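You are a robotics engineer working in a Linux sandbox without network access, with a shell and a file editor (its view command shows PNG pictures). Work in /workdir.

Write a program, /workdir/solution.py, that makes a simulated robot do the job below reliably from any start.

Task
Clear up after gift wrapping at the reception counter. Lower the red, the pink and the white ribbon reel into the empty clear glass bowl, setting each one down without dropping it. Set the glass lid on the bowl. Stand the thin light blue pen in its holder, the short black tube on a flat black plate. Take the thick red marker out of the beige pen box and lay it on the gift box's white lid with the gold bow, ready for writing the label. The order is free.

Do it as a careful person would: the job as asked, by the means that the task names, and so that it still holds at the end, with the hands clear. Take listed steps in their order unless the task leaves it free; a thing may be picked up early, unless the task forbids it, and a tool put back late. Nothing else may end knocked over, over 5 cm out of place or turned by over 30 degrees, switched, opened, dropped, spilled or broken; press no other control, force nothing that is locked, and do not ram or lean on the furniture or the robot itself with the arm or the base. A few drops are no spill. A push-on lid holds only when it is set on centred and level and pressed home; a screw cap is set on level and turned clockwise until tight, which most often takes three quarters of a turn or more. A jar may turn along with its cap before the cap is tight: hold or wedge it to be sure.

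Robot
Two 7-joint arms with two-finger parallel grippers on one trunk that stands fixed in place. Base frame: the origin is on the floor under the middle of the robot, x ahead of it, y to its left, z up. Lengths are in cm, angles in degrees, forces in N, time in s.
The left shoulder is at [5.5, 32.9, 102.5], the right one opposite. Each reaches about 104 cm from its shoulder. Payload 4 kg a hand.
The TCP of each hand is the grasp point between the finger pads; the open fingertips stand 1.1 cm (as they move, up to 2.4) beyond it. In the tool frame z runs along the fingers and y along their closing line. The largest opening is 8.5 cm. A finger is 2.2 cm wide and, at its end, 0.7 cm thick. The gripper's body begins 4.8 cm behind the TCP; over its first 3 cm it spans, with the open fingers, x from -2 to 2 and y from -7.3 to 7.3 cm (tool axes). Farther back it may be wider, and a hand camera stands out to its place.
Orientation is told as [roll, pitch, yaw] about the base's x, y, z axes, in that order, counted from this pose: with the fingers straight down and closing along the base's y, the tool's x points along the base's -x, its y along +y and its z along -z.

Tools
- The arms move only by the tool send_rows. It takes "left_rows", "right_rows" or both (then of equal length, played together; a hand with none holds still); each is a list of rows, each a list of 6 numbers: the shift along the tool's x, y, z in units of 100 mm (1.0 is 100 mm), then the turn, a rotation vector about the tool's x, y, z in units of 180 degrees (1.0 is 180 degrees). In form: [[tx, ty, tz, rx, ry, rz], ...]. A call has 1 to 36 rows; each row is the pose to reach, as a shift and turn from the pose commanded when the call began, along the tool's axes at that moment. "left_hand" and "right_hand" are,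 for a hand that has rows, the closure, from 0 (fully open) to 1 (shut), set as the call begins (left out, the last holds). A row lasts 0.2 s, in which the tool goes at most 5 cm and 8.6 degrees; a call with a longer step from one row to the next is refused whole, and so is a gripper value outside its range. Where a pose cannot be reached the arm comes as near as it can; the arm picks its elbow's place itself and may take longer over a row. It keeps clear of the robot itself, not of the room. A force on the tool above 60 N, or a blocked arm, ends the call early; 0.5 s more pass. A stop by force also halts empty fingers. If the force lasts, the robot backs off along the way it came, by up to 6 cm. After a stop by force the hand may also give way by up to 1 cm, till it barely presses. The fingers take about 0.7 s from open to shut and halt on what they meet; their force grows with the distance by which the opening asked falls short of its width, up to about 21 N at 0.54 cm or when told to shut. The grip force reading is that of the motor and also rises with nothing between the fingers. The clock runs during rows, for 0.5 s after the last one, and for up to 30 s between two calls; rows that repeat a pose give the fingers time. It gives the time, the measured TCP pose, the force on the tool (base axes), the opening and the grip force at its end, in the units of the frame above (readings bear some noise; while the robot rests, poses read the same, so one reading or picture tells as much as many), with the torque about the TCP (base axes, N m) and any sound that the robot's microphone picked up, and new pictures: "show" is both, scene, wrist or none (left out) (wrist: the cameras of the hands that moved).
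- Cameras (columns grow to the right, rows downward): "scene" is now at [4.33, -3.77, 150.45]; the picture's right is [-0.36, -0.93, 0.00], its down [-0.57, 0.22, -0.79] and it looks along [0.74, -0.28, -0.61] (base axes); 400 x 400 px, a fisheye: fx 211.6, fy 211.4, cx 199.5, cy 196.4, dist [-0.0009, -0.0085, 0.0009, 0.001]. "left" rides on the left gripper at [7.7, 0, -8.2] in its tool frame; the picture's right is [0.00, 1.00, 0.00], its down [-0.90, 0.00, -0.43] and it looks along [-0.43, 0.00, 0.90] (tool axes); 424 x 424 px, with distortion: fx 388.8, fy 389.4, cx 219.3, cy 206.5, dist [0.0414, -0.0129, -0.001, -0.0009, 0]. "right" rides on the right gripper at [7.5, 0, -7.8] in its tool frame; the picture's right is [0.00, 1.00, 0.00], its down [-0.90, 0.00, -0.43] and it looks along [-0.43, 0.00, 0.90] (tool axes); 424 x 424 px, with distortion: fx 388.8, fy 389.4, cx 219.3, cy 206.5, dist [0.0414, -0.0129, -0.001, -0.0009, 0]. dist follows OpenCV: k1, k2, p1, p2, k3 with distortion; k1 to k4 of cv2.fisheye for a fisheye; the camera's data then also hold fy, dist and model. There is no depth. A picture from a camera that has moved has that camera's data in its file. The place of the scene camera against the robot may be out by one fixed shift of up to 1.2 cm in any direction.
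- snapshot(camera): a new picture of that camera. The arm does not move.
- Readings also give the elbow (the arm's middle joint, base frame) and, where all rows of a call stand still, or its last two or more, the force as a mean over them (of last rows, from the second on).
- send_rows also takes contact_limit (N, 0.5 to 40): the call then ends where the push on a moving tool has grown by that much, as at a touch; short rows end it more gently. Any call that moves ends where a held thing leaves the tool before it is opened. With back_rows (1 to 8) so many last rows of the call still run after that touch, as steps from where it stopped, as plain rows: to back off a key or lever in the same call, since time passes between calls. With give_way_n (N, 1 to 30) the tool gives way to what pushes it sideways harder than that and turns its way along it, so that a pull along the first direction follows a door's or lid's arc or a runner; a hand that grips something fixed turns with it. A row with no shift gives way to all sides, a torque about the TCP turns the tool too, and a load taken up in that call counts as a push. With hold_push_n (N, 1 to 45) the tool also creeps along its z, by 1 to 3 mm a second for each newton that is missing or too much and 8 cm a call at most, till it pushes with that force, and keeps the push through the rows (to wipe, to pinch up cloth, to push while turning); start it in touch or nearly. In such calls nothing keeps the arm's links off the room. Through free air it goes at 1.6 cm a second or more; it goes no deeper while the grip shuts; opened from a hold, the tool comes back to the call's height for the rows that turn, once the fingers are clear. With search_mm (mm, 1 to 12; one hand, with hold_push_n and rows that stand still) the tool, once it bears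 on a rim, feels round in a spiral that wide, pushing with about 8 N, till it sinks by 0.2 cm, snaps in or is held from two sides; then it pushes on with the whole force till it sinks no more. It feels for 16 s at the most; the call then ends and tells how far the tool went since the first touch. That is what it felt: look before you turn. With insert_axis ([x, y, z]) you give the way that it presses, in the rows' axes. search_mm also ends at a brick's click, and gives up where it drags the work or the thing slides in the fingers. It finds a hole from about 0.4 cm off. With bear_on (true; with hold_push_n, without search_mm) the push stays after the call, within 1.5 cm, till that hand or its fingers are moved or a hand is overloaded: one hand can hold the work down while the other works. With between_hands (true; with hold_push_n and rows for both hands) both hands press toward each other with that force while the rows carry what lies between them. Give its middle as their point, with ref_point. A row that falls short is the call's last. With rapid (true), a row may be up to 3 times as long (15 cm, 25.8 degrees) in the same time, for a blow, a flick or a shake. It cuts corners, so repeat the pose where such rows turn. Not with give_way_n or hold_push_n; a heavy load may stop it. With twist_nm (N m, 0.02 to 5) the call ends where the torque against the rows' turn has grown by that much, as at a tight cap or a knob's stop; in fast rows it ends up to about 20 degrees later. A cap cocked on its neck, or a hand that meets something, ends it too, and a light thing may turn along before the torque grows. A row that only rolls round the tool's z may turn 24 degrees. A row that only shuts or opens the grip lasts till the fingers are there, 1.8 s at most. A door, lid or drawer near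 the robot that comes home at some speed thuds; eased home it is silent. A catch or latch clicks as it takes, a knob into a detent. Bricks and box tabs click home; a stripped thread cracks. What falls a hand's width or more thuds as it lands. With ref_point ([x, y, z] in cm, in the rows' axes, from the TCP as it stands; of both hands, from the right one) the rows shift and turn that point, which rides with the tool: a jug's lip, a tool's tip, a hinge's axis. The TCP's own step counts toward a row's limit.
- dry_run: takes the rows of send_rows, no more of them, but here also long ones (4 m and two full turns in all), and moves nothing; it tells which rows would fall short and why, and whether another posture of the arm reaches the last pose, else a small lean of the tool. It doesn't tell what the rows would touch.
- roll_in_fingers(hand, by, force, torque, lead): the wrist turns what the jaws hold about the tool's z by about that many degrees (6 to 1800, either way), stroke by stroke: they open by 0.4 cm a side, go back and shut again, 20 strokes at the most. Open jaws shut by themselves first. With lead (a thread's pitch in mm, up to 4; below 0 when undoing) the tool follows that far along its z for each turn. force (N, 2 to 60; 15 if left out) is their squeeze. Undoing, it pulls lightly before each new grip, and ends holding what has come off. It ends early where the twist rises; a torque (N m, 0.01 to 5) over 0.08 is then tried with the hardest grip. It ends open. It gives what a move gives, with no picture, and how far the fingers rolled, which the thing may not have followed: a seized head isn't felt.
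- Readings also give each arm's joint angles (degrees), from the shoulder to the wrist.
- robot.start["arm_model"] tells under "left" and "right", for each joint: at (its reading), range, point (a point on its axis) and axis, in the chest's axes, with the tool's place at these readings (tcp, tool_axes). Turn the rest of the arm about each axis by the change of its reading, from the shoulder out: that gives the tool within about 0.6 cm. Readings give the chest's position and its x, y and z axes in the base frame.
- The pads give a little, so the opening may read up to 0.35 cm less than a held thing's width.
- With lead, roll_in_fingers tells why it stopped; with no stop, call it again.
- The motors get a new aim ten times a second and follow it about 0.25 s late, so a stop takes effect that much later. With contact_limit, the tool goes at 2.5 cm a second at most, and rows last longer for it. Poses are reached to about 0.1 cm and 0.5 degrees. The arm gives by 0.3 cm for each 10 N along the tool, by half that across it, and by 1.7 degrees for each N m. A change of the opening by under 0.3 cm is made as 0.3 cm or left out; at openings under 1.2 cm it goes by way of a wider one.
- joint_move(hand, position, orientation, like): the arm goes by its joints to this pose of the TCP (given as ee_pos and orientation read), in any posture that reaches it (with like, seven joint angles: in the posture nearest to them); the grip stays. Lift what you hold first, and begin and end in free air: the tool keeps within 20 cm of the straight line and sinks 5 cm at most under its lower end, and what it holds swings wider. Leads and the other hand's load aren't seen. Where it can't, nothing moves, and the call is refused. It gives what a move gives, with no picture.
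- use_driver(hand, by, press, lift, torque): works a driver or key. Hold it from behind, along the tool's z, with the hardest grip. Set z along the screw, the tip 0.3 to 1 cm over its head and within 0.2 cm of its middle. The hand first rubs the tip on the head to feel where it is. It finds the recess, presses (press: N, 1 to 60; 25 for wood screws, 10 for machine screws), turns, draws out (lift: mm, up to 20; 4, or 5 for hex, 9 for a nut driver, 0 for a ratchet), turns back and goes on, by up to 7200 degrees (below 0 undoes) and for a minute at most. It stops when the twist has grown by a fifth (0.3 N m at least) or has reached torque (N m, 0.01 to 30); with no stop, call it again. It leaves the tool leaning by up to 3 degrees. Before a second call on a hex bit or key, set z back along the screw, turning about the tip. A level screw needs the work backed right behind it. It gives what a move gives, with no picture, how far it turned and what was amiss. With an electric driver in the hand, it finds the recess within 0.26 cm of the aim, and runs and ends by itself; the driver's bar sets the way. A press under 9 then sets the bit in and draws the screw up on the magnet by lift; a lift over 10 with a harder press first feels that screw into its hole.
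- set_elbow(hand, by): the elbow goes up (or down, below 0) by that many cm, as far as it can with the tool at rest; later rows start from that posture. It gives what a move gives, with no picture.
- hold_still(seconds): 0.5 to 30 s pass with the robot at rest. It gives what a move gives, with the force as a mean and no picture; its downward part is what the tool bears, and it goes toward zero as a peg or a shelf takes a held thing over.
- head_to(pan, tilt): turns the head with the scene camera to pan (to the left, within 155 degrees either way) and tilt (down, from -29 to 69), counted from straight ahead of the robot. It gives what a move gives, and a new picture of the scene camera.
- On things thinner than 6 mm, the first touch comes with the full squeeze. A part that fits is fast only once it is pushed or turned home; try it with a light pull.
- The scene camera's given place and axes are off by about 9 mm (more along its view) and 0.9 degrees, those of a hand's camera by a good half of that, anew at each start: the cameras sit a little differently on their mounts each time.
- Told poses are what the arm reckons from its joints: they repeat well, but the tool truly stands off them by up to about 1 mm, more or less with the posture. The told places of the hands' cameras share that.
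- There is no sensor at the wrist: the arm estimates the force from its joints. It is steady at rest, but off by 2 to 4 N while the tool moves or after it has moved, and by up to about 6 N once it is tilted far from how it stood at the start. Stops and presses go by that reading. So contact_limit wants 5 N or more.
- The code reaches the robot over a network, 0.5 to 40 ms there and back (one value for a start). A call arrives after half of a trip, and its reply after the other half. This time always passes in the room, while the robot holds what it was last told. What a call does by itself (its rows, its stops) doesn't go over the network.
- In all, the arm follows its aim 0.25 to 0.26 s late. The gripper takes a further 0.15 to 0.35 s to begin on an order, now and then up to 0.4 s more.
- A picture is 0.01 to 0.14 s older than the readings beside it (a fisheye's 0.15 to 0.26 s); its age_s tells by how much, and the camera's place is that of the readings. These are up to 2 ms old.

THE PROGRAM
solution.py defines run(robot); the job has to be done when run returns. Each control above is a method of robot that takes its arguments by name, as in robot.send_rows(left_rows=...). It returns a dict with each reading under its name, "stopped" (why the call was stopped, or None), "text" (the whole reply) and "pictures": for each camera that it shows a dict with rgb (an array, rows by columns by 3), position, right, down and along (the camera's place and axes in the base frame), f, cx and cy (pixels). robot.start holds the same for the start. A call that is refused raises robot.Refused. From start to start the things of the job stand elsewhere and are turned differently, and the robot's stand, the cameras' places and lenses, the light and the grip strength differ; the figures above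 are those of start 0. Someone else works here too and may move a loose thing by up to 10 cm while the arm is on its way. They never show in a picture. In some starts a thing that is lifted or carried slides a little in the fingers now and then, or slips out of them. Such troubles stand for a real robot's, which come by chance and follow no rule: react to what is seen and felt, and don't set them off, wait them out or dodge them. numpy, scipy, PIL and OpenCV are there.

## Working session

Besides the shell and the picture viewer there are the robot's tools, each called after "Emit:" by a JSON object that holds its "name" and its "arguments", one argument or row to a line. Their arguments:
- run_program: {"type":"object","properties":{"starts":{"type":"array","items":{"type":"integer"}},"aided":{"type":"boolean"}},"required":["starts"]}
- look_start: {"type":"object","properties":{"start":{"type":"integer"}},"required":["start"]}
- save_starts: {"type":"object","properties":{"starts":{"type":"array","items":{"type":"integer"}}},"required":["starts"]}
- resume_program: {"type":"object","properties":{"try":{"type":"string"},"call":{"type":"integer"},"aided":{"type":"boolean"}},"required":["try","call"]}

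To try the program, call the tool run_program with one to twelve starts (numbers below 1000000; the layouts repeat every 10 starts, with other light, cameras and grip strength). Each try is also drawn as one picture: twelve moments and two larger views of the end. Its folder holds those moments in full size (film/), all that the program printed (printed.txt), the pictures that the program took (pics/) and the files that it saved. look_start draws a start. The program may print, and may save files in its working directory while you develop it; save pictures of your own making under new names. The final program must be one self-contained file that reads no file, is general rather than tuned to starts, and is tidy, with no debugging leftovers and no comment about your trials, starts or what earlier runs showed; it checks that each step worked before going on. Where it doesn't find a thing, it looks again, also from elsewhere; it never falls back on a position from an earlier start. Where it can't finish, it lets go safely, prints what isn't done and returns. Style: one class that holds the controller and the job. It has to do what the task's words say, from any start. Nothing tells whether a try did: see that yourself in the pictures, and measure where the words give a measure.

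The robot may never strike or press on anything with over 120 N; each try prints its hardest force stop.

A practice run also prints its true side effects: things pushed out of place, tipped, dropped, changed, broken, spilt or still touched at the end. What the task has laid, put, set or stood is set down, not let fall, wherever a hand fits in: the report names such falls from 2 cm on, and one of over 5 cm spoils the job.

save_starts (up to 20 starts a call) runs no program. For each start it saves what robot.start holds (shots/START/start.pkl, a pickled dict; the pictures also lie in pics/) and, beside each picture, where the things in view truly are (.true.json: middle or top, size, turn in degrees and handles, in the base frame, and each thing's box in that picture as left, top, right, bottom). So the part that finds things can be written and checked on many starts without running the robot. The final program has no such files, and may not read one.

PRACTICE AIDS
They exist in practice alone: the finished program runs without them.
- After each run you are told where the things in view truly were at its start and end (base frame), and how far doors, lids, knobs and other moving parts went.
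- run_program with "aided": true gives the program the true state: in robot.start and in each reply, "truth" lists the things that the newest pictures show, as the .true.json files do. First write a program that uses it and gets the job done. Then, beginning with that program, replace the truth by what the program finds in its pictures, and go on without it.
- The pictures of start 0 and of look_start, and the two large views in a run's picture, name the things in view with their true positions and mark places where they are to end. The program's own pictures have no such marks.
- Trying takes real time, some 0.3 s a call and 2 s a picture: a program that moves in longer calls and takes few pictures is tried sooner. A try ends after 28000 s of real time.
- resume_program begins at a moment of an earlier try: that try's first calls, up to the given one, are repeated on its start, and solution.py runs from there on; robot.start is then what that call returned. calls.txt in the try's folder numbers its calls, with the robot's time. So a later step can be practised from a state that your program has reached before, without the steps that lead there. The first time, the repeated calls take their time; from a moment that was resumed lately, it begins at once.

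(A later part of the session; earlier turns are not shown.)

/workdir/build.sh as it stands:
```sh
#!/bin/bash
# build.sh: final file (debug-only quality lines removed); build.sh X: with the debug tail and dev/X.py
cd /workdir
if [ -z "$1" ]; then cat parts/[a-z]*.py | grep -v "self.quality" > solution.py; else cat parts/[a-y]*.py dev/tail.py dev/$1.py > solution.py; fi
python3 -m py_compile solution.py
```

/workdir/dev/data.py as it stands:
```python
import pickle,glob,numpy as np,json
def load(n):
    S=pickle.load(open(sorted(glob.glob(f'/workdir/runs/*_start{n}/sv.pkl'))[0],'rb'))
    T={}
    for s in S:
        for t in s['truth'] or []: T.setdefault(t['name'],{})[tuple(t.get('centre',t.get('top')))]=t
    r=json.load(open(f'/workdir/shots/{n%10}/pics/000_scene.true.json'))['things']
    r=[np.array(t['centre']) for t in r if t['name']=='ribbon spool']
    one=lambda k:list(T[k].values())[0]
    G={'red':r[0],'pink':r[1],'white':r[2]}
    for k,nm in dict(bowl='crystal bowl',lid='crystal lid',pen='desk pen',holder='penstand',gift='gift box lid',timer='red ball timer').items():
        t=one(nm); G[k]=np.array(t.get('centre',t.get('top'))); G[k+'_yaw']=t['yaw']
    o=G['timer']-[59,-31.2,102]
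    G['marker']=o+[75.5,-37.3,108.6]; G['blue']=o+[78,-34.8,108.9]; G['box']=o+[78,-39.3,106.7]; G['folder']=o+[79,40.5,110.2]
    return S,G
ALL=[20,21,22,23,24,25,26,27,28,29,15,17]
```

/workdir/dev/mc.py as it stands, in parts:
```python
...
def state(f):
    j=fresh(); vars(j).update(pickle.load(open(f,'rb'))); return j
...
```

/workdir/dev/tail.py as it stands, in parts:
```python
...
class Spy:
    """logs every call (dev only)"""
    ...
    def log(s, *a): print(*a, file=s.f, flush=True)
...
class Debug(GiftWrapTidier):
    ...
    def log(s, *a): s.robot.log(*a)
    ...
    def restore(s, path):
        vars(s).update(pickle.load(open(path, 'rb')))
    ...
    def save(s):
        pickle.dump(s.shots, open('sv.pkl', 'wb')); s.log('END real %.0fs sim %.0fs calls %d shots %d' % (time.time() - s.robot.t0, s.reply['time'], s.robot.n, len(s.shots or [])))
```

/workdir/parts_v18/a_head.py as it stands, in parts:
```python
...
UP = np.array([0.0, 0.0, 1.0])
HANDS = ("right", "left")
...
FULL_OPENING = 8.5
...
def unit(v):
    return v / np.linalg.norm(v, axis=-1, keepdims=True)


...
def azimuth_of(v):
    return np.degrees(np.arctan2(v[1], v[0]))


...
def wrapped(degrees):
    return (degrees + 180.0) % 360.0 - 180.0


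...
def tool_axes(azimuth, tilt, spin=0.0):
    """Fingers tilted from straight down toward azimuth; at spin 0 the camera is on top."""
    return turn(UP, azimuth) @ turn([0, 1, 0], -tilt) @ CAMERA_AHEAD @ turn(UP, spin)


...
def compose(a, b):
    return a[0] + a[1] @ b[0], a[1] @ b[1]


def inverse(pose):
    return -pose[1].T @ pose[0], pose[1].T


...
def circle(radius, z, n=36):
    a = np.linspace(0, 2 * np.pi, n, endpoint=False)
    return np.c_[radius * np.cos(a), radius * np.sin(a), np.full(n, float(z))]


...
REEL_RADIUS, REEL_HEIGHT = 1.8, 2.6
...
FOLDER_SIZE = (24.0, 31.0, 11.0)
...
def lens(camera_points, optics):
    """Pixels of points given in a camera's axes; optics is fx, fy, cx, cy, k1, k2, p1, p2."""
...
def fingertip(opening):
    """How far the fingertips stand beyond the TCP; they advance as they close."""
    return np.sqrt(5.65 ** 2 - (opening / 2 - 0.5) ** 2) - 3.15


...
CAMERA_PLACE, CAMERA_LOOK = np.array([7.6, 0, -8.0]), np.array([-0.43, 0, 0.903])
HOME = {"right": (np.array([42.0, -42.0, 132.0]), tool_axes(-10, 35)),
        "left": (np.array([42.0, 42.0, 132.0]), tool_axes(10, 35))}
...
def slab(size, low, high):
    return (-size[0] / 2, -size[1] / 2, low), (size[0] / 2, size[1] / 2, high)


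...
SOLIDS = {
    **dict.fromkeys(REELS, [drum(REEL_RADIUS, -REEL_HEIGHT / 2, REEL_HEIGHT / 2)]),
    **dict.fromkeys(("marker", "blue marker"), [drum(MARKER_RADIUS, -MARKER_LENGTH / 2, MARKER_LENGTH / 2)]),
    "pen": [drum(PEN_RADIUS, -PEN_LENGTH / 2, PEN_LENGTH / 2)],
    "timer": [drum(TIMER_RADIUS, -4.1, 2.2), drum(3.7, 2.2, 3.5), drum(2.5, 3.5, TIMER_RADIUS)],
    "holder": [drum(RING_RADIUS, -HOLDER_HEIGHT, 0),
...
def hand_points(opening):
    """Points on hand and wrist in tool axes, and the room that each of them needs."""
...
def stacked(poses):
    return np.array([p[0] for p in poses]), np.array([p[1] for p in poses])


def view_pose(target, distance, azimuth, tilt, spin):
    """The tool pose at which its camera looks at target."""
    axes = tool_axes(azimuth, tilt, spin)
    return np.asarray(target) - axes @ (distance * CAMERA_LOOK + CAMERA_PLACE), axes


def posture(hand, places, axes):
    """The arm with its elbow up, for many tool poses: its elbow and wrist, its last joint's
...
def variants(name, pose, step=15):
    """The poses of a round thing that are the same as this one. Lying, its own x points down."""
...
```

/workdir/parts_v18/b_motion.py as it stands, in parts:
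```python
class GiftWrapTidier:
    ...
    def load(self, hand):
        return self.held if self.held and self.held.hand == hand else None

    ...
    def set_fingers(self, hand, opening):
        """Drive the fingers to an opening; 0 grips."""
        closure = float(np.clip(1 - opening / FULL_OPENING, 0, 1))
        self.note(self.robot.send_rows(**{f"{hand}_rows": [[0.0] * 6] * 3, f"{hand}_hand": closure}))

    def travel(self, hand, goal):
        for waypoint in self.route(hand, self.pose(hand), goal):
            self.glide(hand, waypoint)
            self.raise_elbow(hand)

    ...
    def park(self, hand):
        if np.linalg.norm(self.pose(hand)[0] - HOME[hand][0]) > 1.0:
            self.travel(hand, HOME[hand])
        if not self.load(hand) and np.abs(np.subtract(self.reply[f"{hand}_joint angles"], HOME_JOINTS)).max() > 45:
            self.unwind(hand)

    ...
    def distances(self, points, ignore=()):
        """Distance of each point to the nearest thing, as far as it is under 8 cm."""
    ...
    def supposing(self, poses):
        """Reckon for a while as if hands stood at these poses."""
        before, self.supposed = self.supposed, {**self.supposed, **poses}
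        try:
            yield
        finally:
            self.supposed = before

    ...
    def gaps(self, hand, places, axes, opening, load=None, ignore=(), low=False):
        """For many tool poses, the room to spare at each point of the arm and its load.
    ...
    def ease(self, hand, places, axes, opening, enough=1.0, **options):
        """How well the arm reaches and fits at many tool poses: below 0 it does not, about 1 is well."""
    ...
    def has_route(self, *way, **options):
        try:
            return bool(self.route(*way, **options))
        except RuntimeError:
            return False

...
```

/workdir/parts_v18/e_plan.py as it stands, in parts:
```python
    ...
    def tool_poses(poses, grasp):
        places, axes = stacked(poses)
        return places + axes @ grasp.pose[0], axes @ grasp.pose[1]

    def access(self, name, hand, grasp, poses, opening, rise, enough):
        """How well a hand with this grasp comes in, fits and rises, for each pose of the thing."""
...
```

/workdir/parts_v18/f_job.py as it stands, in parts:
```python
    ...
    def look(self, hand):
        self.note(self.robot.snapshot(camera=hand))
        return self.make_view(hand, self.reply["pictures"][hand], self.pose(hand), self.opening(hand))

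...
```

```bash
cd /workdir/dev && cat > u1.py <<'EOF'
from mc import *
j=state('/workdir/runs/014_start44/state_63.pkl')
for n,p in j.things.items(): print(n,p[0],round(azimuth_of(p[1][:,0])))
name='white reel'
j.things[name]=(np.array([85.0,27.2,j.counter+1.3]),np.eye(3))
print('in folder axes',compose(inverse(j.things['folder']),j.things[name])[0], 'dist',j.distances(j.things[name][0][None],(name,)))
starts=variants(name,j.things[name],5)
def G(tilt,spin,width=3.6):
    axes=tool_axes(0,tilt,spin); s,c=np.sin(np.radians(tilt)),np.cos(np.radians(tilt))
    if tilt<=60: along,depth=tilt/70,(tilt/70+REEL_HEIGHT/2-0.35-1.1*s)/c
    else: along=60/70; depth=min(1.7,(along+REEL_HEIGHT/2-0.35-1.1*s)/max(c,1e-3))
    return Item(pose=(along*UP+(depth-fingertip(width))*axes[:,2],axes),width=width)
with j.supposing(HOME):
  for hand in HANDS:
    for tilt in range(30,91,5):
      for spin in (0,180):
        g=G(tilt,spin)
        places,axes=j.tool_poses(starts,g)
        reach=posture(hand,places,axes).reach
        for op in (2.2,1.0):
          gp=j.gaps(hand,places,axes,g.width+op,ignore=(name,),low=True)
          m=gp.min(axis=1); m[reach<0]=-9
          k=np.argmax(m)
          if m[k]>-2.5:
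            own=hand_points(round(g.width+op,1))[0]; w=np.argmin(gp[k])
            print(hand,tilt,spin,op,'az',k*5,'gap %.2f reach %.2f'%(m[k],reach[k]),'worst',own[w] if w<len(own) else 'forearm')
EOF
python3 u1.py
```

```text
timer [ 63.9  -31.13 104.13] 0
red reel [ 76.69 -12.   101.9 ] 0
pink reel [ 79.65 -14.93 101.9 ] 0
white reel [ 86.61  22.03 101.38] 0
gift box [ 68.35 -46.33 105.29] -85
marker [ 80.42 -37.28 108.46] 0
blue marker [ 82.97 -34.83 108.99] 0
pen box [ 82.92 -39.34 113.58] -91
holder [ 78.45 -26.5  104.88] -78
pen [ 62.91  -4.85 100.69] -90
bowl [ 75.56 -11.98 100.1 ] 0
lid [ 77.98   8.92 100.1 ] 0
folder [ 83.57  40.27 111.1 ] -16
in folder axes [  4.98 -12.17  -9.7 ] dist [1.67]
right 65 0 2.2 az 40 gap -1.93 reach 0.10 worst [ 1.1  -3.7   1.96]
right 65 0 1.0 az 40 gap -1.77 reach 0.10 worst [ 1.1  -3.1   2.21]
right 70 0 2.2 az 50 gap -1.46 reach 0.23 worst [ 1.1  -3.7   1.96]
right 70 0 1.0 az 50 gap -1.43 reach 0.23 worst [ 1.1  -3.1   2.21]
right 75 0 2.2 az 20 gap -2.39 reach 0.34 worst [ 1.1  -3.7   1.96]
right 75 0 1.0 az 20 gap -2.04 reach 0.34 worst [ 1.1  -3.1   2.21]
right 80 0 2.2 az 25 gap -2.31 reach 0.06 worst [-5.5 -2.  -8.3]
right 80 0 1.0 az 15 gap -2.31 reach 0.18 worst [-5.5 -2.  -8.3]
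left 30 0 2.2 az 30 gap -1.93 reach 0.11 worst [ 1.1  -3.7   1.96]
left 30 0 1.0 az 30 gap -1.73 reach 0.11 worst [ 1.4  -5.4  -2.99]
left 30 180 2.2 az 30 gap -1.93 reach 0.11 worst [-1.1   3.7   1.96]
left 30 180 1.0 az 30 gap -1.73 reach 0.11 worst [-1.4   5.4  -2.99]
left 35 0 2.2 az 40 gap -1.59 reach 0.07 worst [ 1.1  -3.7   1.96]
left 35 0 1.0 az 40 gap -1.37 reach 0.07 worst [ 1.1  -3.1   2.21]
left 35 180 2.2 az 40 gap -1.59 reach 0.07 worst [-1.1   3.7   1.96]
left 35 180 1.0 az 40 gap -1.37 reach 0.07 worst [-1.1   3.1   2.21]
left 40 0 2.2 az 45 gap -1.40 reach 0.16 worst [ 1.1  -3.7   1.96]
left 40 0 1.0 az 45 gap -1.32 reach 0.16 worst [ 2.  -3.8 -7.8]
left 40 180 2.2 az 45 gap -1.40 reach 0.16 worst [-1.1   3.7   1.96]
left 40 180 1.0 az 45 gap -1.32 reach 0.16 worst [-2.   3.8 -7.8]
left 45 0 2.2 az 50 gap -1.20 reach 0.07 worst [ 1.1  -3.7   1.96]
left 45 0 1.0 az 50 gap -1.17 reach 0.07 worst [ 3.  -4.  -7.8]
left 45 180 2.2 az 50 gap -1.20 reach 0.07 worst [-1.1   3.7   1.96]
left 45 180 1.0 az 50 gap -1.17 reach 0.07 worst [-3.   4.  -7.8]
left 50 0 2.2 az 50 gap -1.26 reach 0.47 worst [ 1.1  -3.7   1.96]
left 50 0 1.0 az 50 gap -1.19 reach 0.47 worst [ 1.1  -3.1   2.21]
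left 50 180 2.2 az 50 gap -1.26 reach 0.47 worst [-1.1   3.7   1.96]
left 50 180 1.0 az 50 gap -1.19 reach 0.47 worst [-1.1   3.1   2.21]
left 55 0 2.2 az 55 gap -1.12 reach 0.12 worst [ 1.1  -3.7   1.96]
left 55 0 1.0 az 55 gap -1.11 reach 0.12 worst [ 1.1  -3.1   2.21]
left 55 180 2.2 az 40 gap -1.85 reach 1.00 worst [10.3 -2.1 -8. ]
left 55 180 1.0 az 35 gap -1.85 reach 1.00 worst [10.3 -2.1 -8. ]
left 60 0 2.2 az 55 gap -1.29 reach 0.39 worst [ 1.1  -3.7   1.96]
left 60 0 1.0 az 55 gap -1.30 reach 0.39 worst [ 1.1  -3.1   2.21]
left 65 0 2.2 az 50 gap -1.50 reach 1.00 worst [ 1.1  -3.7   1.96]
left 65 0 1.0 az 50 gap -1.46 reach 1.00 worst [ 1.1  -3.1   2.21]
left 70 0 2.2 az 50 gap -1.46 reach 1.00 worst [ 1.1  -3.7   1.96]
left 70 0 1.0 az 50 gap -1.43 reach 1.00 worst [ 1.1  -3.1   2.21]
left 75 0 2.2 az 45 gap -1.64 reach 0.75 worst [ 1.1  -3.7   1.96]
left 75 0 1.0 az 45 gap -1.55 reach 0.75 worst [ 1.1  -3.1   2.21]
left 80 0 2.2 az 30 gap -2.31 reach 0.14 worst [-5.5 -2.  -8.3]
left 80 0 1.0 az 30 gap -2.31 reach 0.14 worst [-5.5 -2.  -8.3]
```

```bash
cd /workdir/dev && cat ../runs/018_start104/pics/091_left.json; cat > u2.py <<'EOF'
from mc import *
import json
from PIL import Image
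j=state('/workdir/runs/014_start44/state_63.pkl')
F=j.things['folder']
def cam(f):
    d=json.load(open(f)); return d
def proj(d,P):
    q=(P-np.array(d['position']))@np.array([d['right'],d['down'],d['along']]).T
    return lens(q,np.array([d['f'],d.get('fy',d['f']),d['cx'],d['cy'],*d['dist'][:4]]))
out=[]
for n in ('091_left','094_left'):
    d=cam(f'/workdir/runs/018_start104/pics/{n}.json')
    im=np.array(Image.open(f'/workdir/runs/018_start104/pics/{n}.png').convert('RGB'))
    im=np.uint8(255*(im/255.)**0.55); im=cv2.resize(im,None,fx=1.8,fy=1.8,interpolation=cv2.INTER_CUBIC)
    for (lo,hi),col in zip(SOLIDS['folder'],((0,255,0),(255,255,0),(255,0,0))):
        for z in (lo[2],hi[2]):
            P=np.array([[x,lo[1],z] for x in np.linspace(lo[0],hi[0],30)])
            px=proj(d,F[0]+P@F[1].T)*1.8+0.4
            for p in px: cv2.circle(im,(int(p[0]),int(p[1])),2,col,-1)
    out.append(im)
Image.fromarray(np.hstack(out)).save('/workdir/pics/m.png')
EOF
python3 u2.py
```

```text
{"position": [81.16, 17.61, 119.55], "right": [0.6413, -0.7672, 0.002], "down": [-0.7238, -0.6059, -0.33], "along": [0.2544, 0.2101, -0.944], "f": 388.8, "cx": 219.3, "cy": 206.5, "fy": 389.4, "dist": [0.0414, -0.0129, -0.001, -0.0009, 0], "model": "radial", "age_s": 0.024}
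```

View /workdir/pics/m.png

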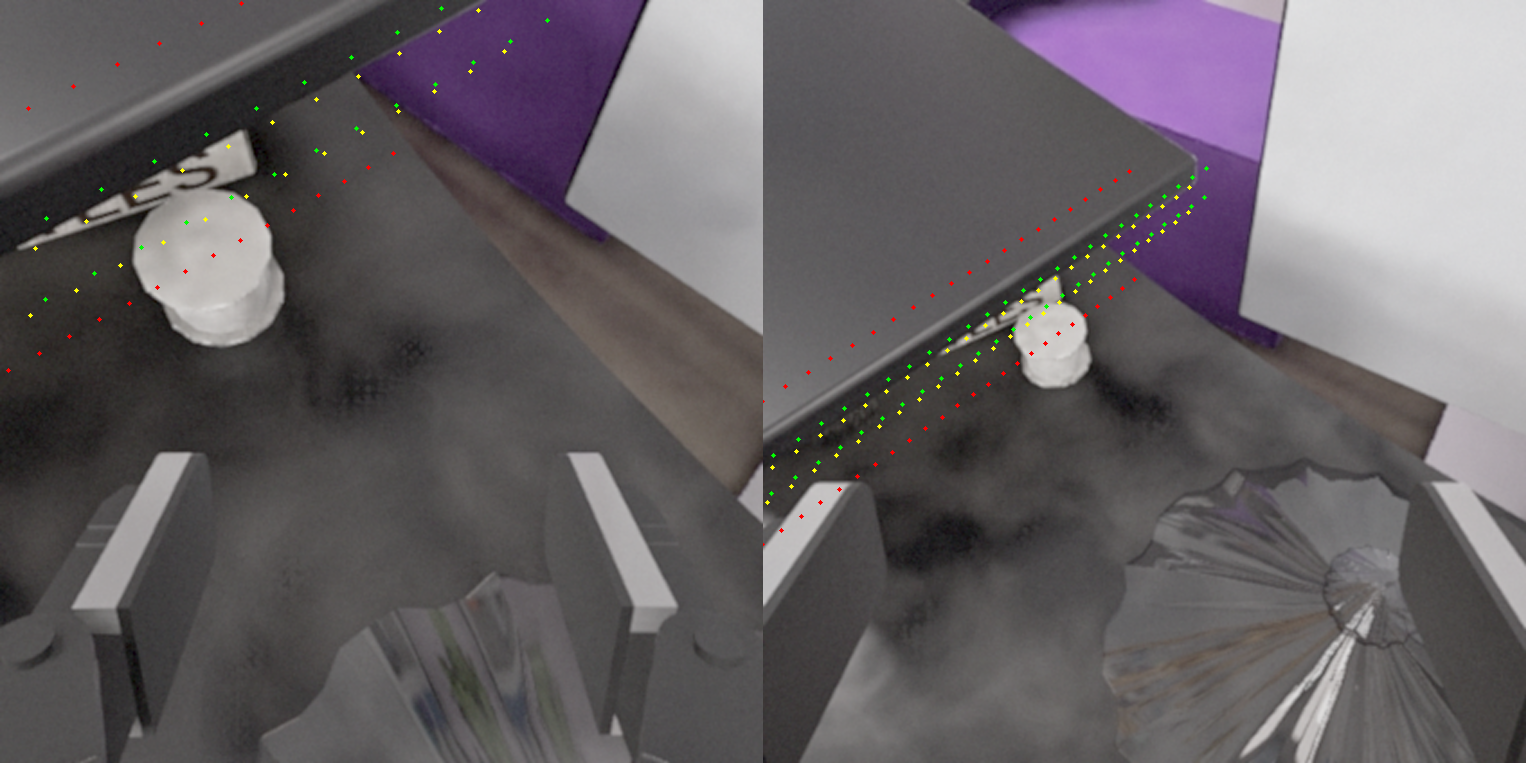

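```bash
cd /workdir && python3 - <<'EOF'
import pickle
S=pickle.load(open('runs/014_start44/sv.pkl','rb'))
seen={}
for s in S:
    for t in s.get('truth') or []:
        seen.setdefault(t.get('name'),t)
for k,t in seen.items(): print({a:b for a,b in t.items() if a not in('box',)})
EOF
cat dev/tail.py; cat dev/full.py; cat dev/mont.py
```

```text
{'name': 'ribbon spool', 'centre': [58.0, -10.4, 101.3], 'size': [3.6, 3.6, 2.6], 'yaw': 4.0, 'tilt': 0, 'foot_top_z': [100.0, 102.6]}
{'name': 'crystal bowl', 'centre': [75.7, -12.0, 103.8], 'size': [17.6, 17.2, 7.5], 'yaw': -177.0, 'tilt': 0, 'foot_top_z': [100.0, 107.5]}
{'name': 'crystal lid', 'centre': [78.0, 9.0, 105.0], 'size': [17.6, 17.6, 10.0], 'yaw': -90.0, 'tilt': 0, 'foot_top_z': [100.0, 110.0], 'handles': [[78.0, 9.0, 108.2]]}
{'name': 'desk pen', 'centre': [63.0, -4.8, 100.5], 'size': [1.0, 1.0, 17.5], 'yaw': 0.0, 'tilt': 90, 'foot_top_z': [100.0, 101.0]}
{'name': 'penstand', 'top': [78.6, -26.5, 101.2], 'size': [1.0, 1.0], 'yaw': 102.0}
{'name': 'marker pen', 'centre': [80.5, -37.3, 108.6], 'size': [1.8, 1.8, 16.5], 'yaw': -90.0, 'tilt': 0, 'foot_top_z': [100.4, 116.9]}
{'name': 'gift box lid', 'centre': [68.5, -46.3, 105.7], 'size': [17.8, 12.8, 4.6], 'yaw': -85.0, 'tilt': 0, 'foot_top_z': [103.4, 108.0]}
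{'name': 'ball timer top', 'centre': [64.0, -31.2, 105.8], 'handles': [[64.0, -31.2, 106.2]], 'moves': 'turns', 'axis': [0.0, 0.0, -1.0], 'pivot': [64.0, -31.2, 104.0], 'now': 0.0, 'shut_open': [0.0, 330.0]}
{'name': 'red ball timer', 'centre': [64.0, -31.2, 102.0], 'size': [8.6, 8.6, 4.0], 'yaw': -90.0, 'tilt': 0, 'foot_top_z': [100.0, 104.0]}
{'name': 'chocolate gift box', 'centre': [68.5, -46.3, 102.5], 'size': [17.0, 12.0, 5.0], 'yaw': -85.0, 'tilt': 0, 'foot_top_z': [100.0, 105.0]}
{'name': 'long emery board', 'centre': [87.6, -38.8, 113.7], 'size': [2.8, 0.2, 27.0], 'yaw': -90.0, 'tilt': 11, 'foot_top_z': [100.4, 126.9]}
{'name': 'pen box', 'centre': [83.0, -39.3, 106.7], 'size': [15.0, 10.0, 13.5], 'yaw': -90.0, 'tilt': 0, 'foot_top_z': [100.0, 113.5]}
{'name': 'desk pen stand', 'centre': [78.6, -26.5, 102.4], 'size': [7.0, 5.0, 4.8], 'yaw': 102.0, 'tilt': 0, 'foot_top_z': [100.0, 104.8]}
{'name': 'appointment folder', 'centre': [84.0, 40.5, 110.2], 'size': [24.0, 31.0, 1.6], 'yaw': -16.0, 'tilt': 0, 'foot_top_z': [109.4, 111.0]}
{'name': 'magazine', 'centre': [84.0, 42.5, 108.3], 'size': [21.0, 28.0, 0.7], 'yaw': -24.0, 'tilt': 0, 'foot_top_z': [108.0, 108.7]}
{'name': 'booking monitor', 'centre': [106.0, -6.5, 98.5], 'size': [61.5, 16.0, 47.0], 'yaw': 90.0, 'tilt': 0, 'foot_top_z': [75.0, 122.0]}
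{'name': 'style book', 'centre': [86.0, 45.7, 105.5], 'size': [21.0, 28.0, 2.2], 'yaw': -18.0, 'tilt': 0, 'foot_top_z': [104.4, 106.6]}


import pickle, time, traceback
def rr(x, n=1): return np.round(np.asarray(x, float), n).tolist()
class Spy:
    """logs every call (dev only)"""
    def __init__(s, robot):
        s.r = robot; s.start = robot.start; s.Refused = robot.Refused; s.f = open('log.txt', 'w'); s.n = 0; s.truth = {}; s.t0 = time.time()
    def log(s, *a): print(*a, file=s.f, flush=True)
    def __getattr__(s, k):
        def call(**kw):
            r = getattr(s.r, k)(**kw); s.n += 1
            h = kw.get('hand') or kw.get('camera') or ('left' if 'left_rows' in kw else 'right')
            o = {a: (len(b) if isinstance(b, list) else b) for a, b in kw.items()}
            if k != 'snapshot' and h + '_ee_pos' in r:
                s.log(s.n, '%.0f' % r['time'], k, o, r[h + '_ee_pos'], 'F', r[h + '_wrist_force'], 'op', r[h + '_opening'], 'j', rr(r[h + '_joint angles'], 0), (r['stopped'] or '').replace('the force on the tool changed by as much as was asked; the commanded pose now lies on the row\'s line, as far along as the tool got', 'CONTACT'))
                extra = {a: b for a, b in r.items() if not a.startswith(('left_', 'right_', 'chest', 'head')) and a not in ('time', 'text', 'pictures', 'stopped', 'truth')}
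                extra = [(a, b) for a, b in extra.items() if 'allow a turn' not in a and 'stopped in' not in a]
                if extra: s.log('   EXTRA', extra)
            else: s.log(s.n, k, o)
            return r
        return call
class Debug(GiftWrapTidier):
    shots = None
    def log(s, *a): s.robot.log(*a)
    def look(s, hand):
        v = super().look(hand)
        if s.shots is None: s.shots = []
        p = dict(s.reply['pictures'][hand]); p.update(cam=hand, pose=v.tool, opening=v.opening, truth=s.reply.get('truth'), tag=s.robot.n,
            things=dict(s.things), mount=dict(s.mount), counter=s.counter, held=s.held and dict(vars(s.held)))
        s.shots.append(p); s.log('   shot', len(s.shots) - 1)
        return v
    def find(s, views, name, near=WHOLE_COUNTER):
        p = super().find(views, name, near)
        s.log('   find', name, len(views), None if p is None else (rr(p[0], 2), rr(p[1][:, 2], 2)), rr(np.ravel(s.quality.get(name, 0)), 2))
        return p
    def plan(s, name):
        t = time.time(); o = super().plan(name)
        def ats(R):
            z = R[:, 2]; az = azimuth_of(z); t = angle_between(z, -UP); return '(az%.0f t%.0f s%.0f)' % (az, t, azimuth_of(tool_axes(az, t).T @ R[:, 0]))
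        p = o.pick
        s.log('PLAN', name, p.hand, 'final' if o.final else 'RELAY', ats(compose(p.start, p.pose)[1]), '->', ats(compose(o.goal, p.pose)[1]), rr(o.goal[0]), 'e %.2f %.2f' % (p.ease, o.ease), '%.0fs' % (time.time() - t))
        return o
    def touch_down(s, hand, goal, *a):
        t = super().touch_down(hand, goal, *a); s.log('   touch', t and round(t, 2)); return t
    def raise_elbow(s, hand):
        f = lambda: rr(np.linalg.norm(posture(hand, *stacked([s.pose(hand)])).elbow[0] - s.reply[f"{hand}_elbow"]))
        a = f(); super().raise_elbow(hand)
        if a > 7: s.log('   elbow', a, f())
    def sight_pen(s):
        r = super().sight_pen(); s.log('   sight', rr(s.things['pen'][0], 2), rr(s.pen_miss(), 2), 'tilt', rr(angle_between(s.things['pen'][1][:, 2], UP)), [(t['name'], t.get('centre'), t.get('tilt')) for t in s.reply.get('truth') or [] if 'desk pen' in t['name']]); return r
    def recover(s, name):
        s.log('MISHAP', name, traceback.format_exc().strip().split('\n')[-1], [l.split()[-1] for l in traceback.format_exc().split('\n') if ', in ' in l][1:]); super().recover(name)
    def keep(s):
        pickle.dump({k: getattr(s, k) for k in ('things', 'mount', 'counter', 'counter_edges', 'calibrated', 'unsure', 'held')}, open('state_%d.pkl' % s.robot.n, 'wb')); s.log('STATE', s.robot.n)
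    def bring(s, name):
        s.keep(); super().bring(name)
    def restore(s, path):
        vars(s).update(pickle.load(open(path, 'rb')))
    def set_fingers(s, hand, opening):
        super().set_fingers(hand, opening)
        if opening == 0: s.log('   grip', s.opening(hand))
    def save(s):
        pickle.dump(s.shots, open('sv.pkl', 'wb')); s.log('END real %.0fs sim %.0fs calls %d shots %d' % (time.time() - s.robot.t0, s.reply['time'], s.robot.n, len(s.shots or [])))
def run(robot):
    j = Debug(Spy(robot))
    try:
        j.tidy()
    except Exception:
        j.log(traceback.format_exc())
    j.save()
import sys, pickle, cv2, numpy as np
def mont(imgs, out, cols=3, scale=1.5, gamma=1.0, tags=None):
    T=[]
    for i,im in enumerate(imgs):
        im=np.asarray(im)
        if gamma!=1: im=(255*(im/255.)**gamma).astype(np.uint8)
        im=cv2.resize(im,(int(424*scale),int(424*scale)),interpolation=cv2.INTER_CUBIC).copy()
        if im.ndim==2: im=cv2.cvtColor(im,cv2.COLOR_GRAY2RGB)
        if tags: cv2.putText(im,str(tags[i]),(5,18),0,0.6,(255,255,0),1,cv2.LINE_AA)
        T.append(im)
    while len(T)%cols: T.append(np.zeros_like(T[0]))
    M=np.vstack([np.hstack(T[i:i+cols]) for i in range(0,len(T),cols)])
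    cv2.imwrite(out,M[:,:,::-1])
if __name__=='__main__':
    S=pickle.load(open(sys.argv[1],'rb'))
    idx=eval(sys.argv[2]) if len(sys.argv)>2 else range(len(S))
    g=float(sys.argv[3]) if len(sys.argv)>3 else 1
    sc=float(sys.argv[4]) if len(sys.argv)>4 else 1.5
    cols=int(sys.argv[5]) if len(sys.argv)>5 else 3
    mont([S[i]['rgb'] for i in idx],'pics/m.png',cols,sc,g,[f"{i} {S[i]['tag']}" for i in idx])
```

```bash
cd /workdir && cat > dev/_probe.py <<'EOF'
def run(robot):
    j = Debug(Spy(robot)); j.restore('/workdir/runs/014_start44/state_63.pkl')
    try:
        for hand in HANDS: j.park(hand)
        for hand, target, azs in (('left', (80, 33, 104), (0, 20, 45, 70)), ('right', (80, 33, 104), (55, 70, 85))):
            j.set_fingers(hand, FULL_OPENING)
            for az in azs:
                best = None
                for d, tilt, spin in product((28, 34, 40, 48), range(40, 101, 5), (0, 180, 90, -90)):
                    pose = view_pose(target, d, az, tilt, spin)
                    eye = pose[0] + pose[1] @ CAMERA_PLACE; sight = unit(np.array(target) - eye)
                    e = j.ease(hand, *stacked([pose]), FULL_OPENING, 3.0)[0]
                    cost = -sight[2] * 100 + 0.3 * d + abs(wrapped(azimuth_of(sight) - az)) + (15 if spin else 0)
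                    if e > 0.4 and (best is None or cost < best[0]) and j.has_route(hand, j.pose(hand), pose): best = (cost, pose, d, tilt, spin)
                if best:
                    j.log(hand, az, best[2:]); j.travel(hand, best[1]); j.look(hand)
            j.park(hand)
    except Exception:
        j.log(traceback.format_exc())
    j.save()
EOF
./build.sh _probe && echo ok
```

```text
ok
```

Emit:
{"name": "resume_program", "arguments": {
  "try": "014_start44",
  "call": 63,
  "aided": true
}}

```text
start 44: the program ran to its end; ended at 210 s after 21 calls; force stops 0; side effects: none; picture: runs/019_start44/film.png
truly, at the start (base frame, cm): ribbon spool middle [58.0, -10.4, 101.3], turned 4.0 degrees; crystal bowl middle [75.7, -12.0, 103.8], turned -177.0 degrees; ribbon spool middle [62.9, -21.1, 101.3], turned -28.0 degrees; ribbon spool middle [86.6, 22.2, 101.3], turned 157.0 degrees; crystal lid middle [78.0, 9.0, 105.0], turned -90.0 degrees; desk pen middle [63.0, -4.8, 100.5], turned 0.0 degrees; penstand top [78.6, -26.5, 101.2], turned 102.0 degrees; marker pen middle [80.5, -37.3, 108.6], turned -90.0 degrees; gift box lid middle [68.5, -46.3, 105.7], turned -85.0 degrees; appointment folder middle [84.0, 40.5, 110.2], turned -16.0 degrees; magazine middle [84.0, 42.5, 108.3], turned -24.0 degrees; style book middle [86.0, 45.7, 105.5], turned -18.0 degrees; magazine middle [86.0, 46.5, 106.9], turned -24.0 degrees; style book middle [86.0, 46.1, 103.3], turned -23.0 degrees; style book middle [86.0, 46.5, 101.1], turned -28.0 degrees; ball timer top middle [64.0, -31.2, 105.8], turned to 0.0 degrees (shut 0.0, open 330.0)
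truly, at the end (base frame, cm): ribbon spool middle [76.7, -12.0, 101.8], turned 4.0 degrees; crystal bowl middle [75.7, -12.0, 103.8], turned -177.0 degrees; ribbon spool middle [79.7, -15.0, 101.8], turned -23.0 degrees; ribbon spool middle [86.6, 22.2, 101.3], turned 157.0 degrees; crystal lid middle [78.0, 9.0, 105.0], turned -90.0 degrees; desk pen middle [63.0, -4.8, 100.5], turned 0.0 degrees; penstand top [78.6, -26.5, 101.2], turned 102.0 degrees; marker pen middle [80.5, -37.3, 108.6], turned -90.0 degrees; gift box lid middle [68.5, -46.3, 105.7], turned -85.0 degrees; ball timer top middle [64.0, -31.2, 105.8], turned to 0.0 degrees (shut 0.0, open 330.0); red ball timer middle [64.0, -31.2, 102.0], turned -90.0 degrees; chocolate gift box middle [68.5, -46.3, 102.5], turned -85.0 degrees
truly, parts that move: ball timer top turns from 0 (shut) to 330 (open) degrees: 0 at the start, 0 to 0 on the way, 0 at the end
```

```bash
cd /workdir && ./build.sh && cmp solution.py dev/solution_v18.py && echo "final build restored"; grep -v send_rows runs/019_start44/log.txt | head -40; python3 dev/mont.py runs/019_start44/sv.pkl 'range(len(S))' 0.6 1.0 4; python3 - <<'EOF'
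import pickle
S=pickle.load(open('/workdir/runs/019_start44/sv.pkl','rb'))
seen={}
for s in S:
    for t in s.get('truth') or []:
        if any(k in t['name'] for k in('book','magaz','folder')): seen[(t['name'],tuple(t['centre']))]=t
for k,t in sorted(seen.items(),key=lambda kv:-kv[0][1][2]): print({a:b for a,b in t.items() if a not in('box',)})
EOF
```

```text
final build restored
left 0 (48, 65, 0)
4 snapshot {'camera': 'left'}
   shot 0
left 20 (28, 60, 180)
7 snapshot {'camera': 'left'}
   shot 1
left 45 (28, 60, 180)
9 175 set_elbow {'hand': 'left', 'by': np.float64(1.0818851775227643)} [67.84, 20.79, 108.81] F [-0.5, -1.1, -2.2] op 8.5 j [28.0, 36.0, -15.0, 78.0, 72.0, 77.0, 71.0] 
   elbow 7.1 4.2
10 snapshot {'camera': 'left'}
   shot 2
right 55 (28, 60, 180)
14 snapshot {'camera': 'right'}
   shot 3
right 70 (48, 55, 180)
16 195 set_elbow {'hand': 'right', 'by': np.float64(2.581345305660278)} [67.43, -1.24, 113.59] F [0.3, -1.8, -1.3] op 8.46 j [-2.0, 34.0, -20.0, 69.0, -44.0, 54.0, -102.0] 
   elbow 10.9 4.9
17 snapshot {'camera': 'right'}
   shot 4
right 85 (48, 75, -90)
19 snapshot {'camera': 'right'}
   shot 5
END real 68s sim 210s calls 21 shots 6
{'name': 'appointment folder', 'centre': [84.0, 40.5, 110.2], 'size': [24.0, 31.0, 1.6], 'yaw': -16.0, 'tilt': 0, 'foot_top_z': [109.4, 111.0]}
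{'name': 'magazine', 'centre': [83.0, 40.5, 109.0], 'size': [21.0, 28.0, 0.7], 'yaw': -15.0, 'tilt': 0, 'foot_top_z': [108.7, 109.4]}
{'name': 'magazine', 'centre': [84.0, 42.5, 108.3], 'size': [21.0, 28.0, 0.7], 'yaw': -24.0, 'tilt': 0, 'foot_top_z': [108.0, 108.7]}
{'name': 'magazine', 'centre': [85.0, 44.5, 107.6], 'size': [21.0, 28.0, 0.7], 'yaw': -15.0, 'tilt': 0, 'foot_top_z': [107.3, 108.0]}
{'name': 'magazine', 'centre': [86.0, 46.5, 106.9], 'size': [21.0, 28.0, 0.7], 'yaw': -24.0, 'tilt': 0, 'foot_top_z': [106.6, 107.3]}
{'name': 'style book', 'centre': [86.0, 45.7, 105.5], 'size': [21.0, 28.0, 2.2], 'yaw': -18.0, 'tilt': 0, 'foot_top_z': [104.4, 106.6]}
{'name': 'style book', 'centre': [86.0, 46.1, 103.3], 'size': [21.0, 28.0, 2.2], 'yaw': -23.0, 'tilt': 0, 'foot_top_z': [102.2, 104.4]}
{'name': 'booking monitor', 'centre': [106.0, -6.5, 98.5], 'size': [61.5, 16.0, 47.0], 'yaw': 90.0, 'tilt': 0, 'foot_top_z': [75.0, 122.0]}
```

View /workdir/pics/m.png

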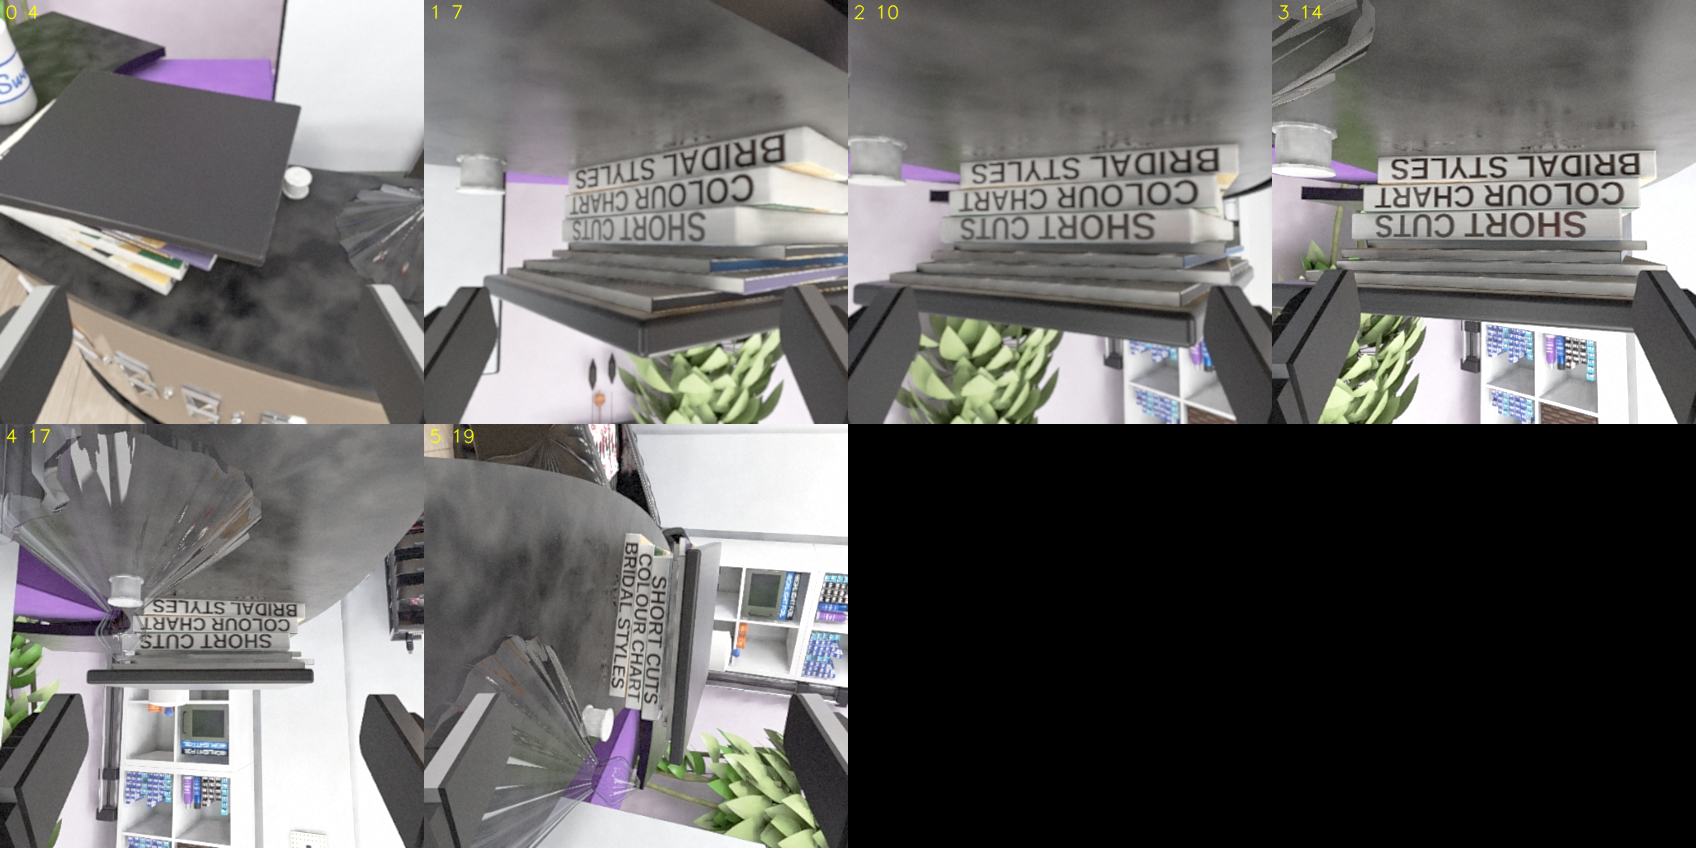

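```bash
cd /workdir/dev && cat > u3.py <<'EOF'
from mc import *
import off
G=off.__dict__
def pickable(j,name,gr,extra):
    starts=variants(name,j.things[name],5); best=(-9,None)
    with j.supposing(HOME):
        for hand in HANDS:
            for g in gr:
                e=j.access(name,hand,g,starts,g.width+extra,1.0,1.3)
                if e.max()>best[0]: best=(e.max(),hand,g.tilt,g.spin,int(np.argmax(e))*5)
    return best
def Gr(tilt,spin,most=9,width=3.6):
    axes=tool_axes(0,tilt,spin); s,c=np.sin(np.radians(tilt)),np.cos(np.radians(tilt))
    along=min(tilt,60)/70; depth=min(most,(along+REEL_HEIGHT/2-0.35-1.1*s)/max(c,1e-3))
    return Item(pose=(along*UP+(depth-fingertip(width))*axes[:,2],axes),width=width,tilt=tilt,spin=spin,depth=depth)
print([round(Gr(t,0).depth,2) for t in range(0,85,5)])
j=state('/workdir/runs/014_start44/state_63.pkl'); name='white reel'
j.things[name]=(np.array([85.0,27.2,j.counter+1.3]),np.eye(3))
for label,solid in (('old',SOLIDS['folder']),('new',[slab(FOLDER_SIZE,-1.6,0),((-13.5,-14.2,-3.0),(12,20,-1.6)),((-16,-9.3,-11),(12,22,-3.0))])):
    SOLIDS['folder']=solid
    for lee in (0,0.25,0.5):
        j.leeway=lee
        for extra in (2.2,1.2):
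            print(label,lee,extra,pickable(j,name,[Gr(t,s) for t in range(30,61,5) for s in (0,180)],extra),
              pickable(j,name,[Gr(t,s,1.6) for t in range(30,81,5) for s in (0,180)],extra),
              pickable(j,name,[Gr(t,s,1.0) for t in range(30,81,5) for s in (0,180)],extra))
EOF
python3 u3.py
```

```text
[np.float64(0.95), np.float64(0.93), np.float64(0.92), np.float64(0.91), np.float64(0.91), np.float64(0.93), np.float64(0.96), np.float64(1.0), np.float64(1.06), np.float64(1.15), np.float64(1.28), np.float64(1.46), np.float64(1.71), np.float64(1.92), np.float64(2.26), np.float64(2.88), np.float64(4.17)]
old 0 2.2 (np.float64(-0.8577360452904169), 'left', 55, 0, 55) (np.float64(-0.8577360452904169), 'left', 55, 0, 55) (np.float64(-0.5865558934916586), 'left', 55, 0, 55)
old 0 1.2 (np.float64(-0.8552616415887084), 'left', 55, 0, 55) (np.float64(-0.8552616415887084), 'left', 55, 0, 55) (np.float64(-0.5840814897899501), 'left', 55, 0, 55)
old 0.25 2.2 (np.float64(-0.6654283529827247), 'left', 55, 0, 55) (np.float64(-0.6654283529827247), 'left', 55, 0, 55) (np.float64(-0.39424820118396625), 'left', 55, 0, 55)
old 0.25 1.2 (np.float64(-0.6629539492810163), 'left', 55, 0, 55) (np.float64(-0.6629539492810163), 'left', 55, 0, 55) (np.float64(-0.39177379748225777), 'left', 55, 0, 55)
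old 0.5 2.2 (np.float64(-0.4731206606750324), 'left', 55, 0, 55) (np.float64(-0.4731206606750324), 'left', 55, 0, 55) (np.float64(-0.20194050887627396), 'left', 55, 0, 55)
old 0.5 1.2 (np.float64(-0.4706462569733239), 'left', 55, 0, 55) (np.float64(-0.4706462569733239), 'left', 55, 0, 55) (np.float64(-0.19946610517456548), 'left', 55, 0, 55)
new 0 2.2 (np.float64(-0.10018825715141765), 'left', 55, 0, 55) (np.float64(-0.10018825715141765), 'left', 55, 0, 55) (np.float64(-0.08966778689728182), 'left', 55, 0, 55)
new 0 1.2 (np.float64(-0.10018825715141765), 'left', 55, 0, 55) (np.float64(-0.10018825715141765), 'left', 55, 0, 55) (np.float64(-0.06455026608782455), 'left', 65, 0, 40)
new 0.25 2.2 (np.float64(-0.07562480416851695), 'left', 60, 0, 50) (np.float64(-0.003113988963006857), 'left', 60, 0, 50) (np.float64(0.01961107096621651), 'left', 60, 0, 50)
new 0.25 1.2 (np.float64(-0.041794767967648125), 'left', 60, 0, 50) (np.float64(-0.011326227858281591), 'left', 60, 0, 50) (np.float64(0.01961107096621651), 'left', 60, 0, 50)
new 0.5 2.2 (np.float64(0.13695092207904452), 'left', 60, 0, 50) (np.float64(0.20351406518645515), 'left', 60, 0, 50) (np.float64(0.23553235137576253), 'left', 60, 0, 50)
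new 0.5 1.2 (np.float64(0.17197548003772423), 'left', 60, 0, 50) (np.float64(0.20351406518645515), 'left', 60, 0, 50) (np.float64(0.23553235137576253), 'left', 60, 0, 50)
```

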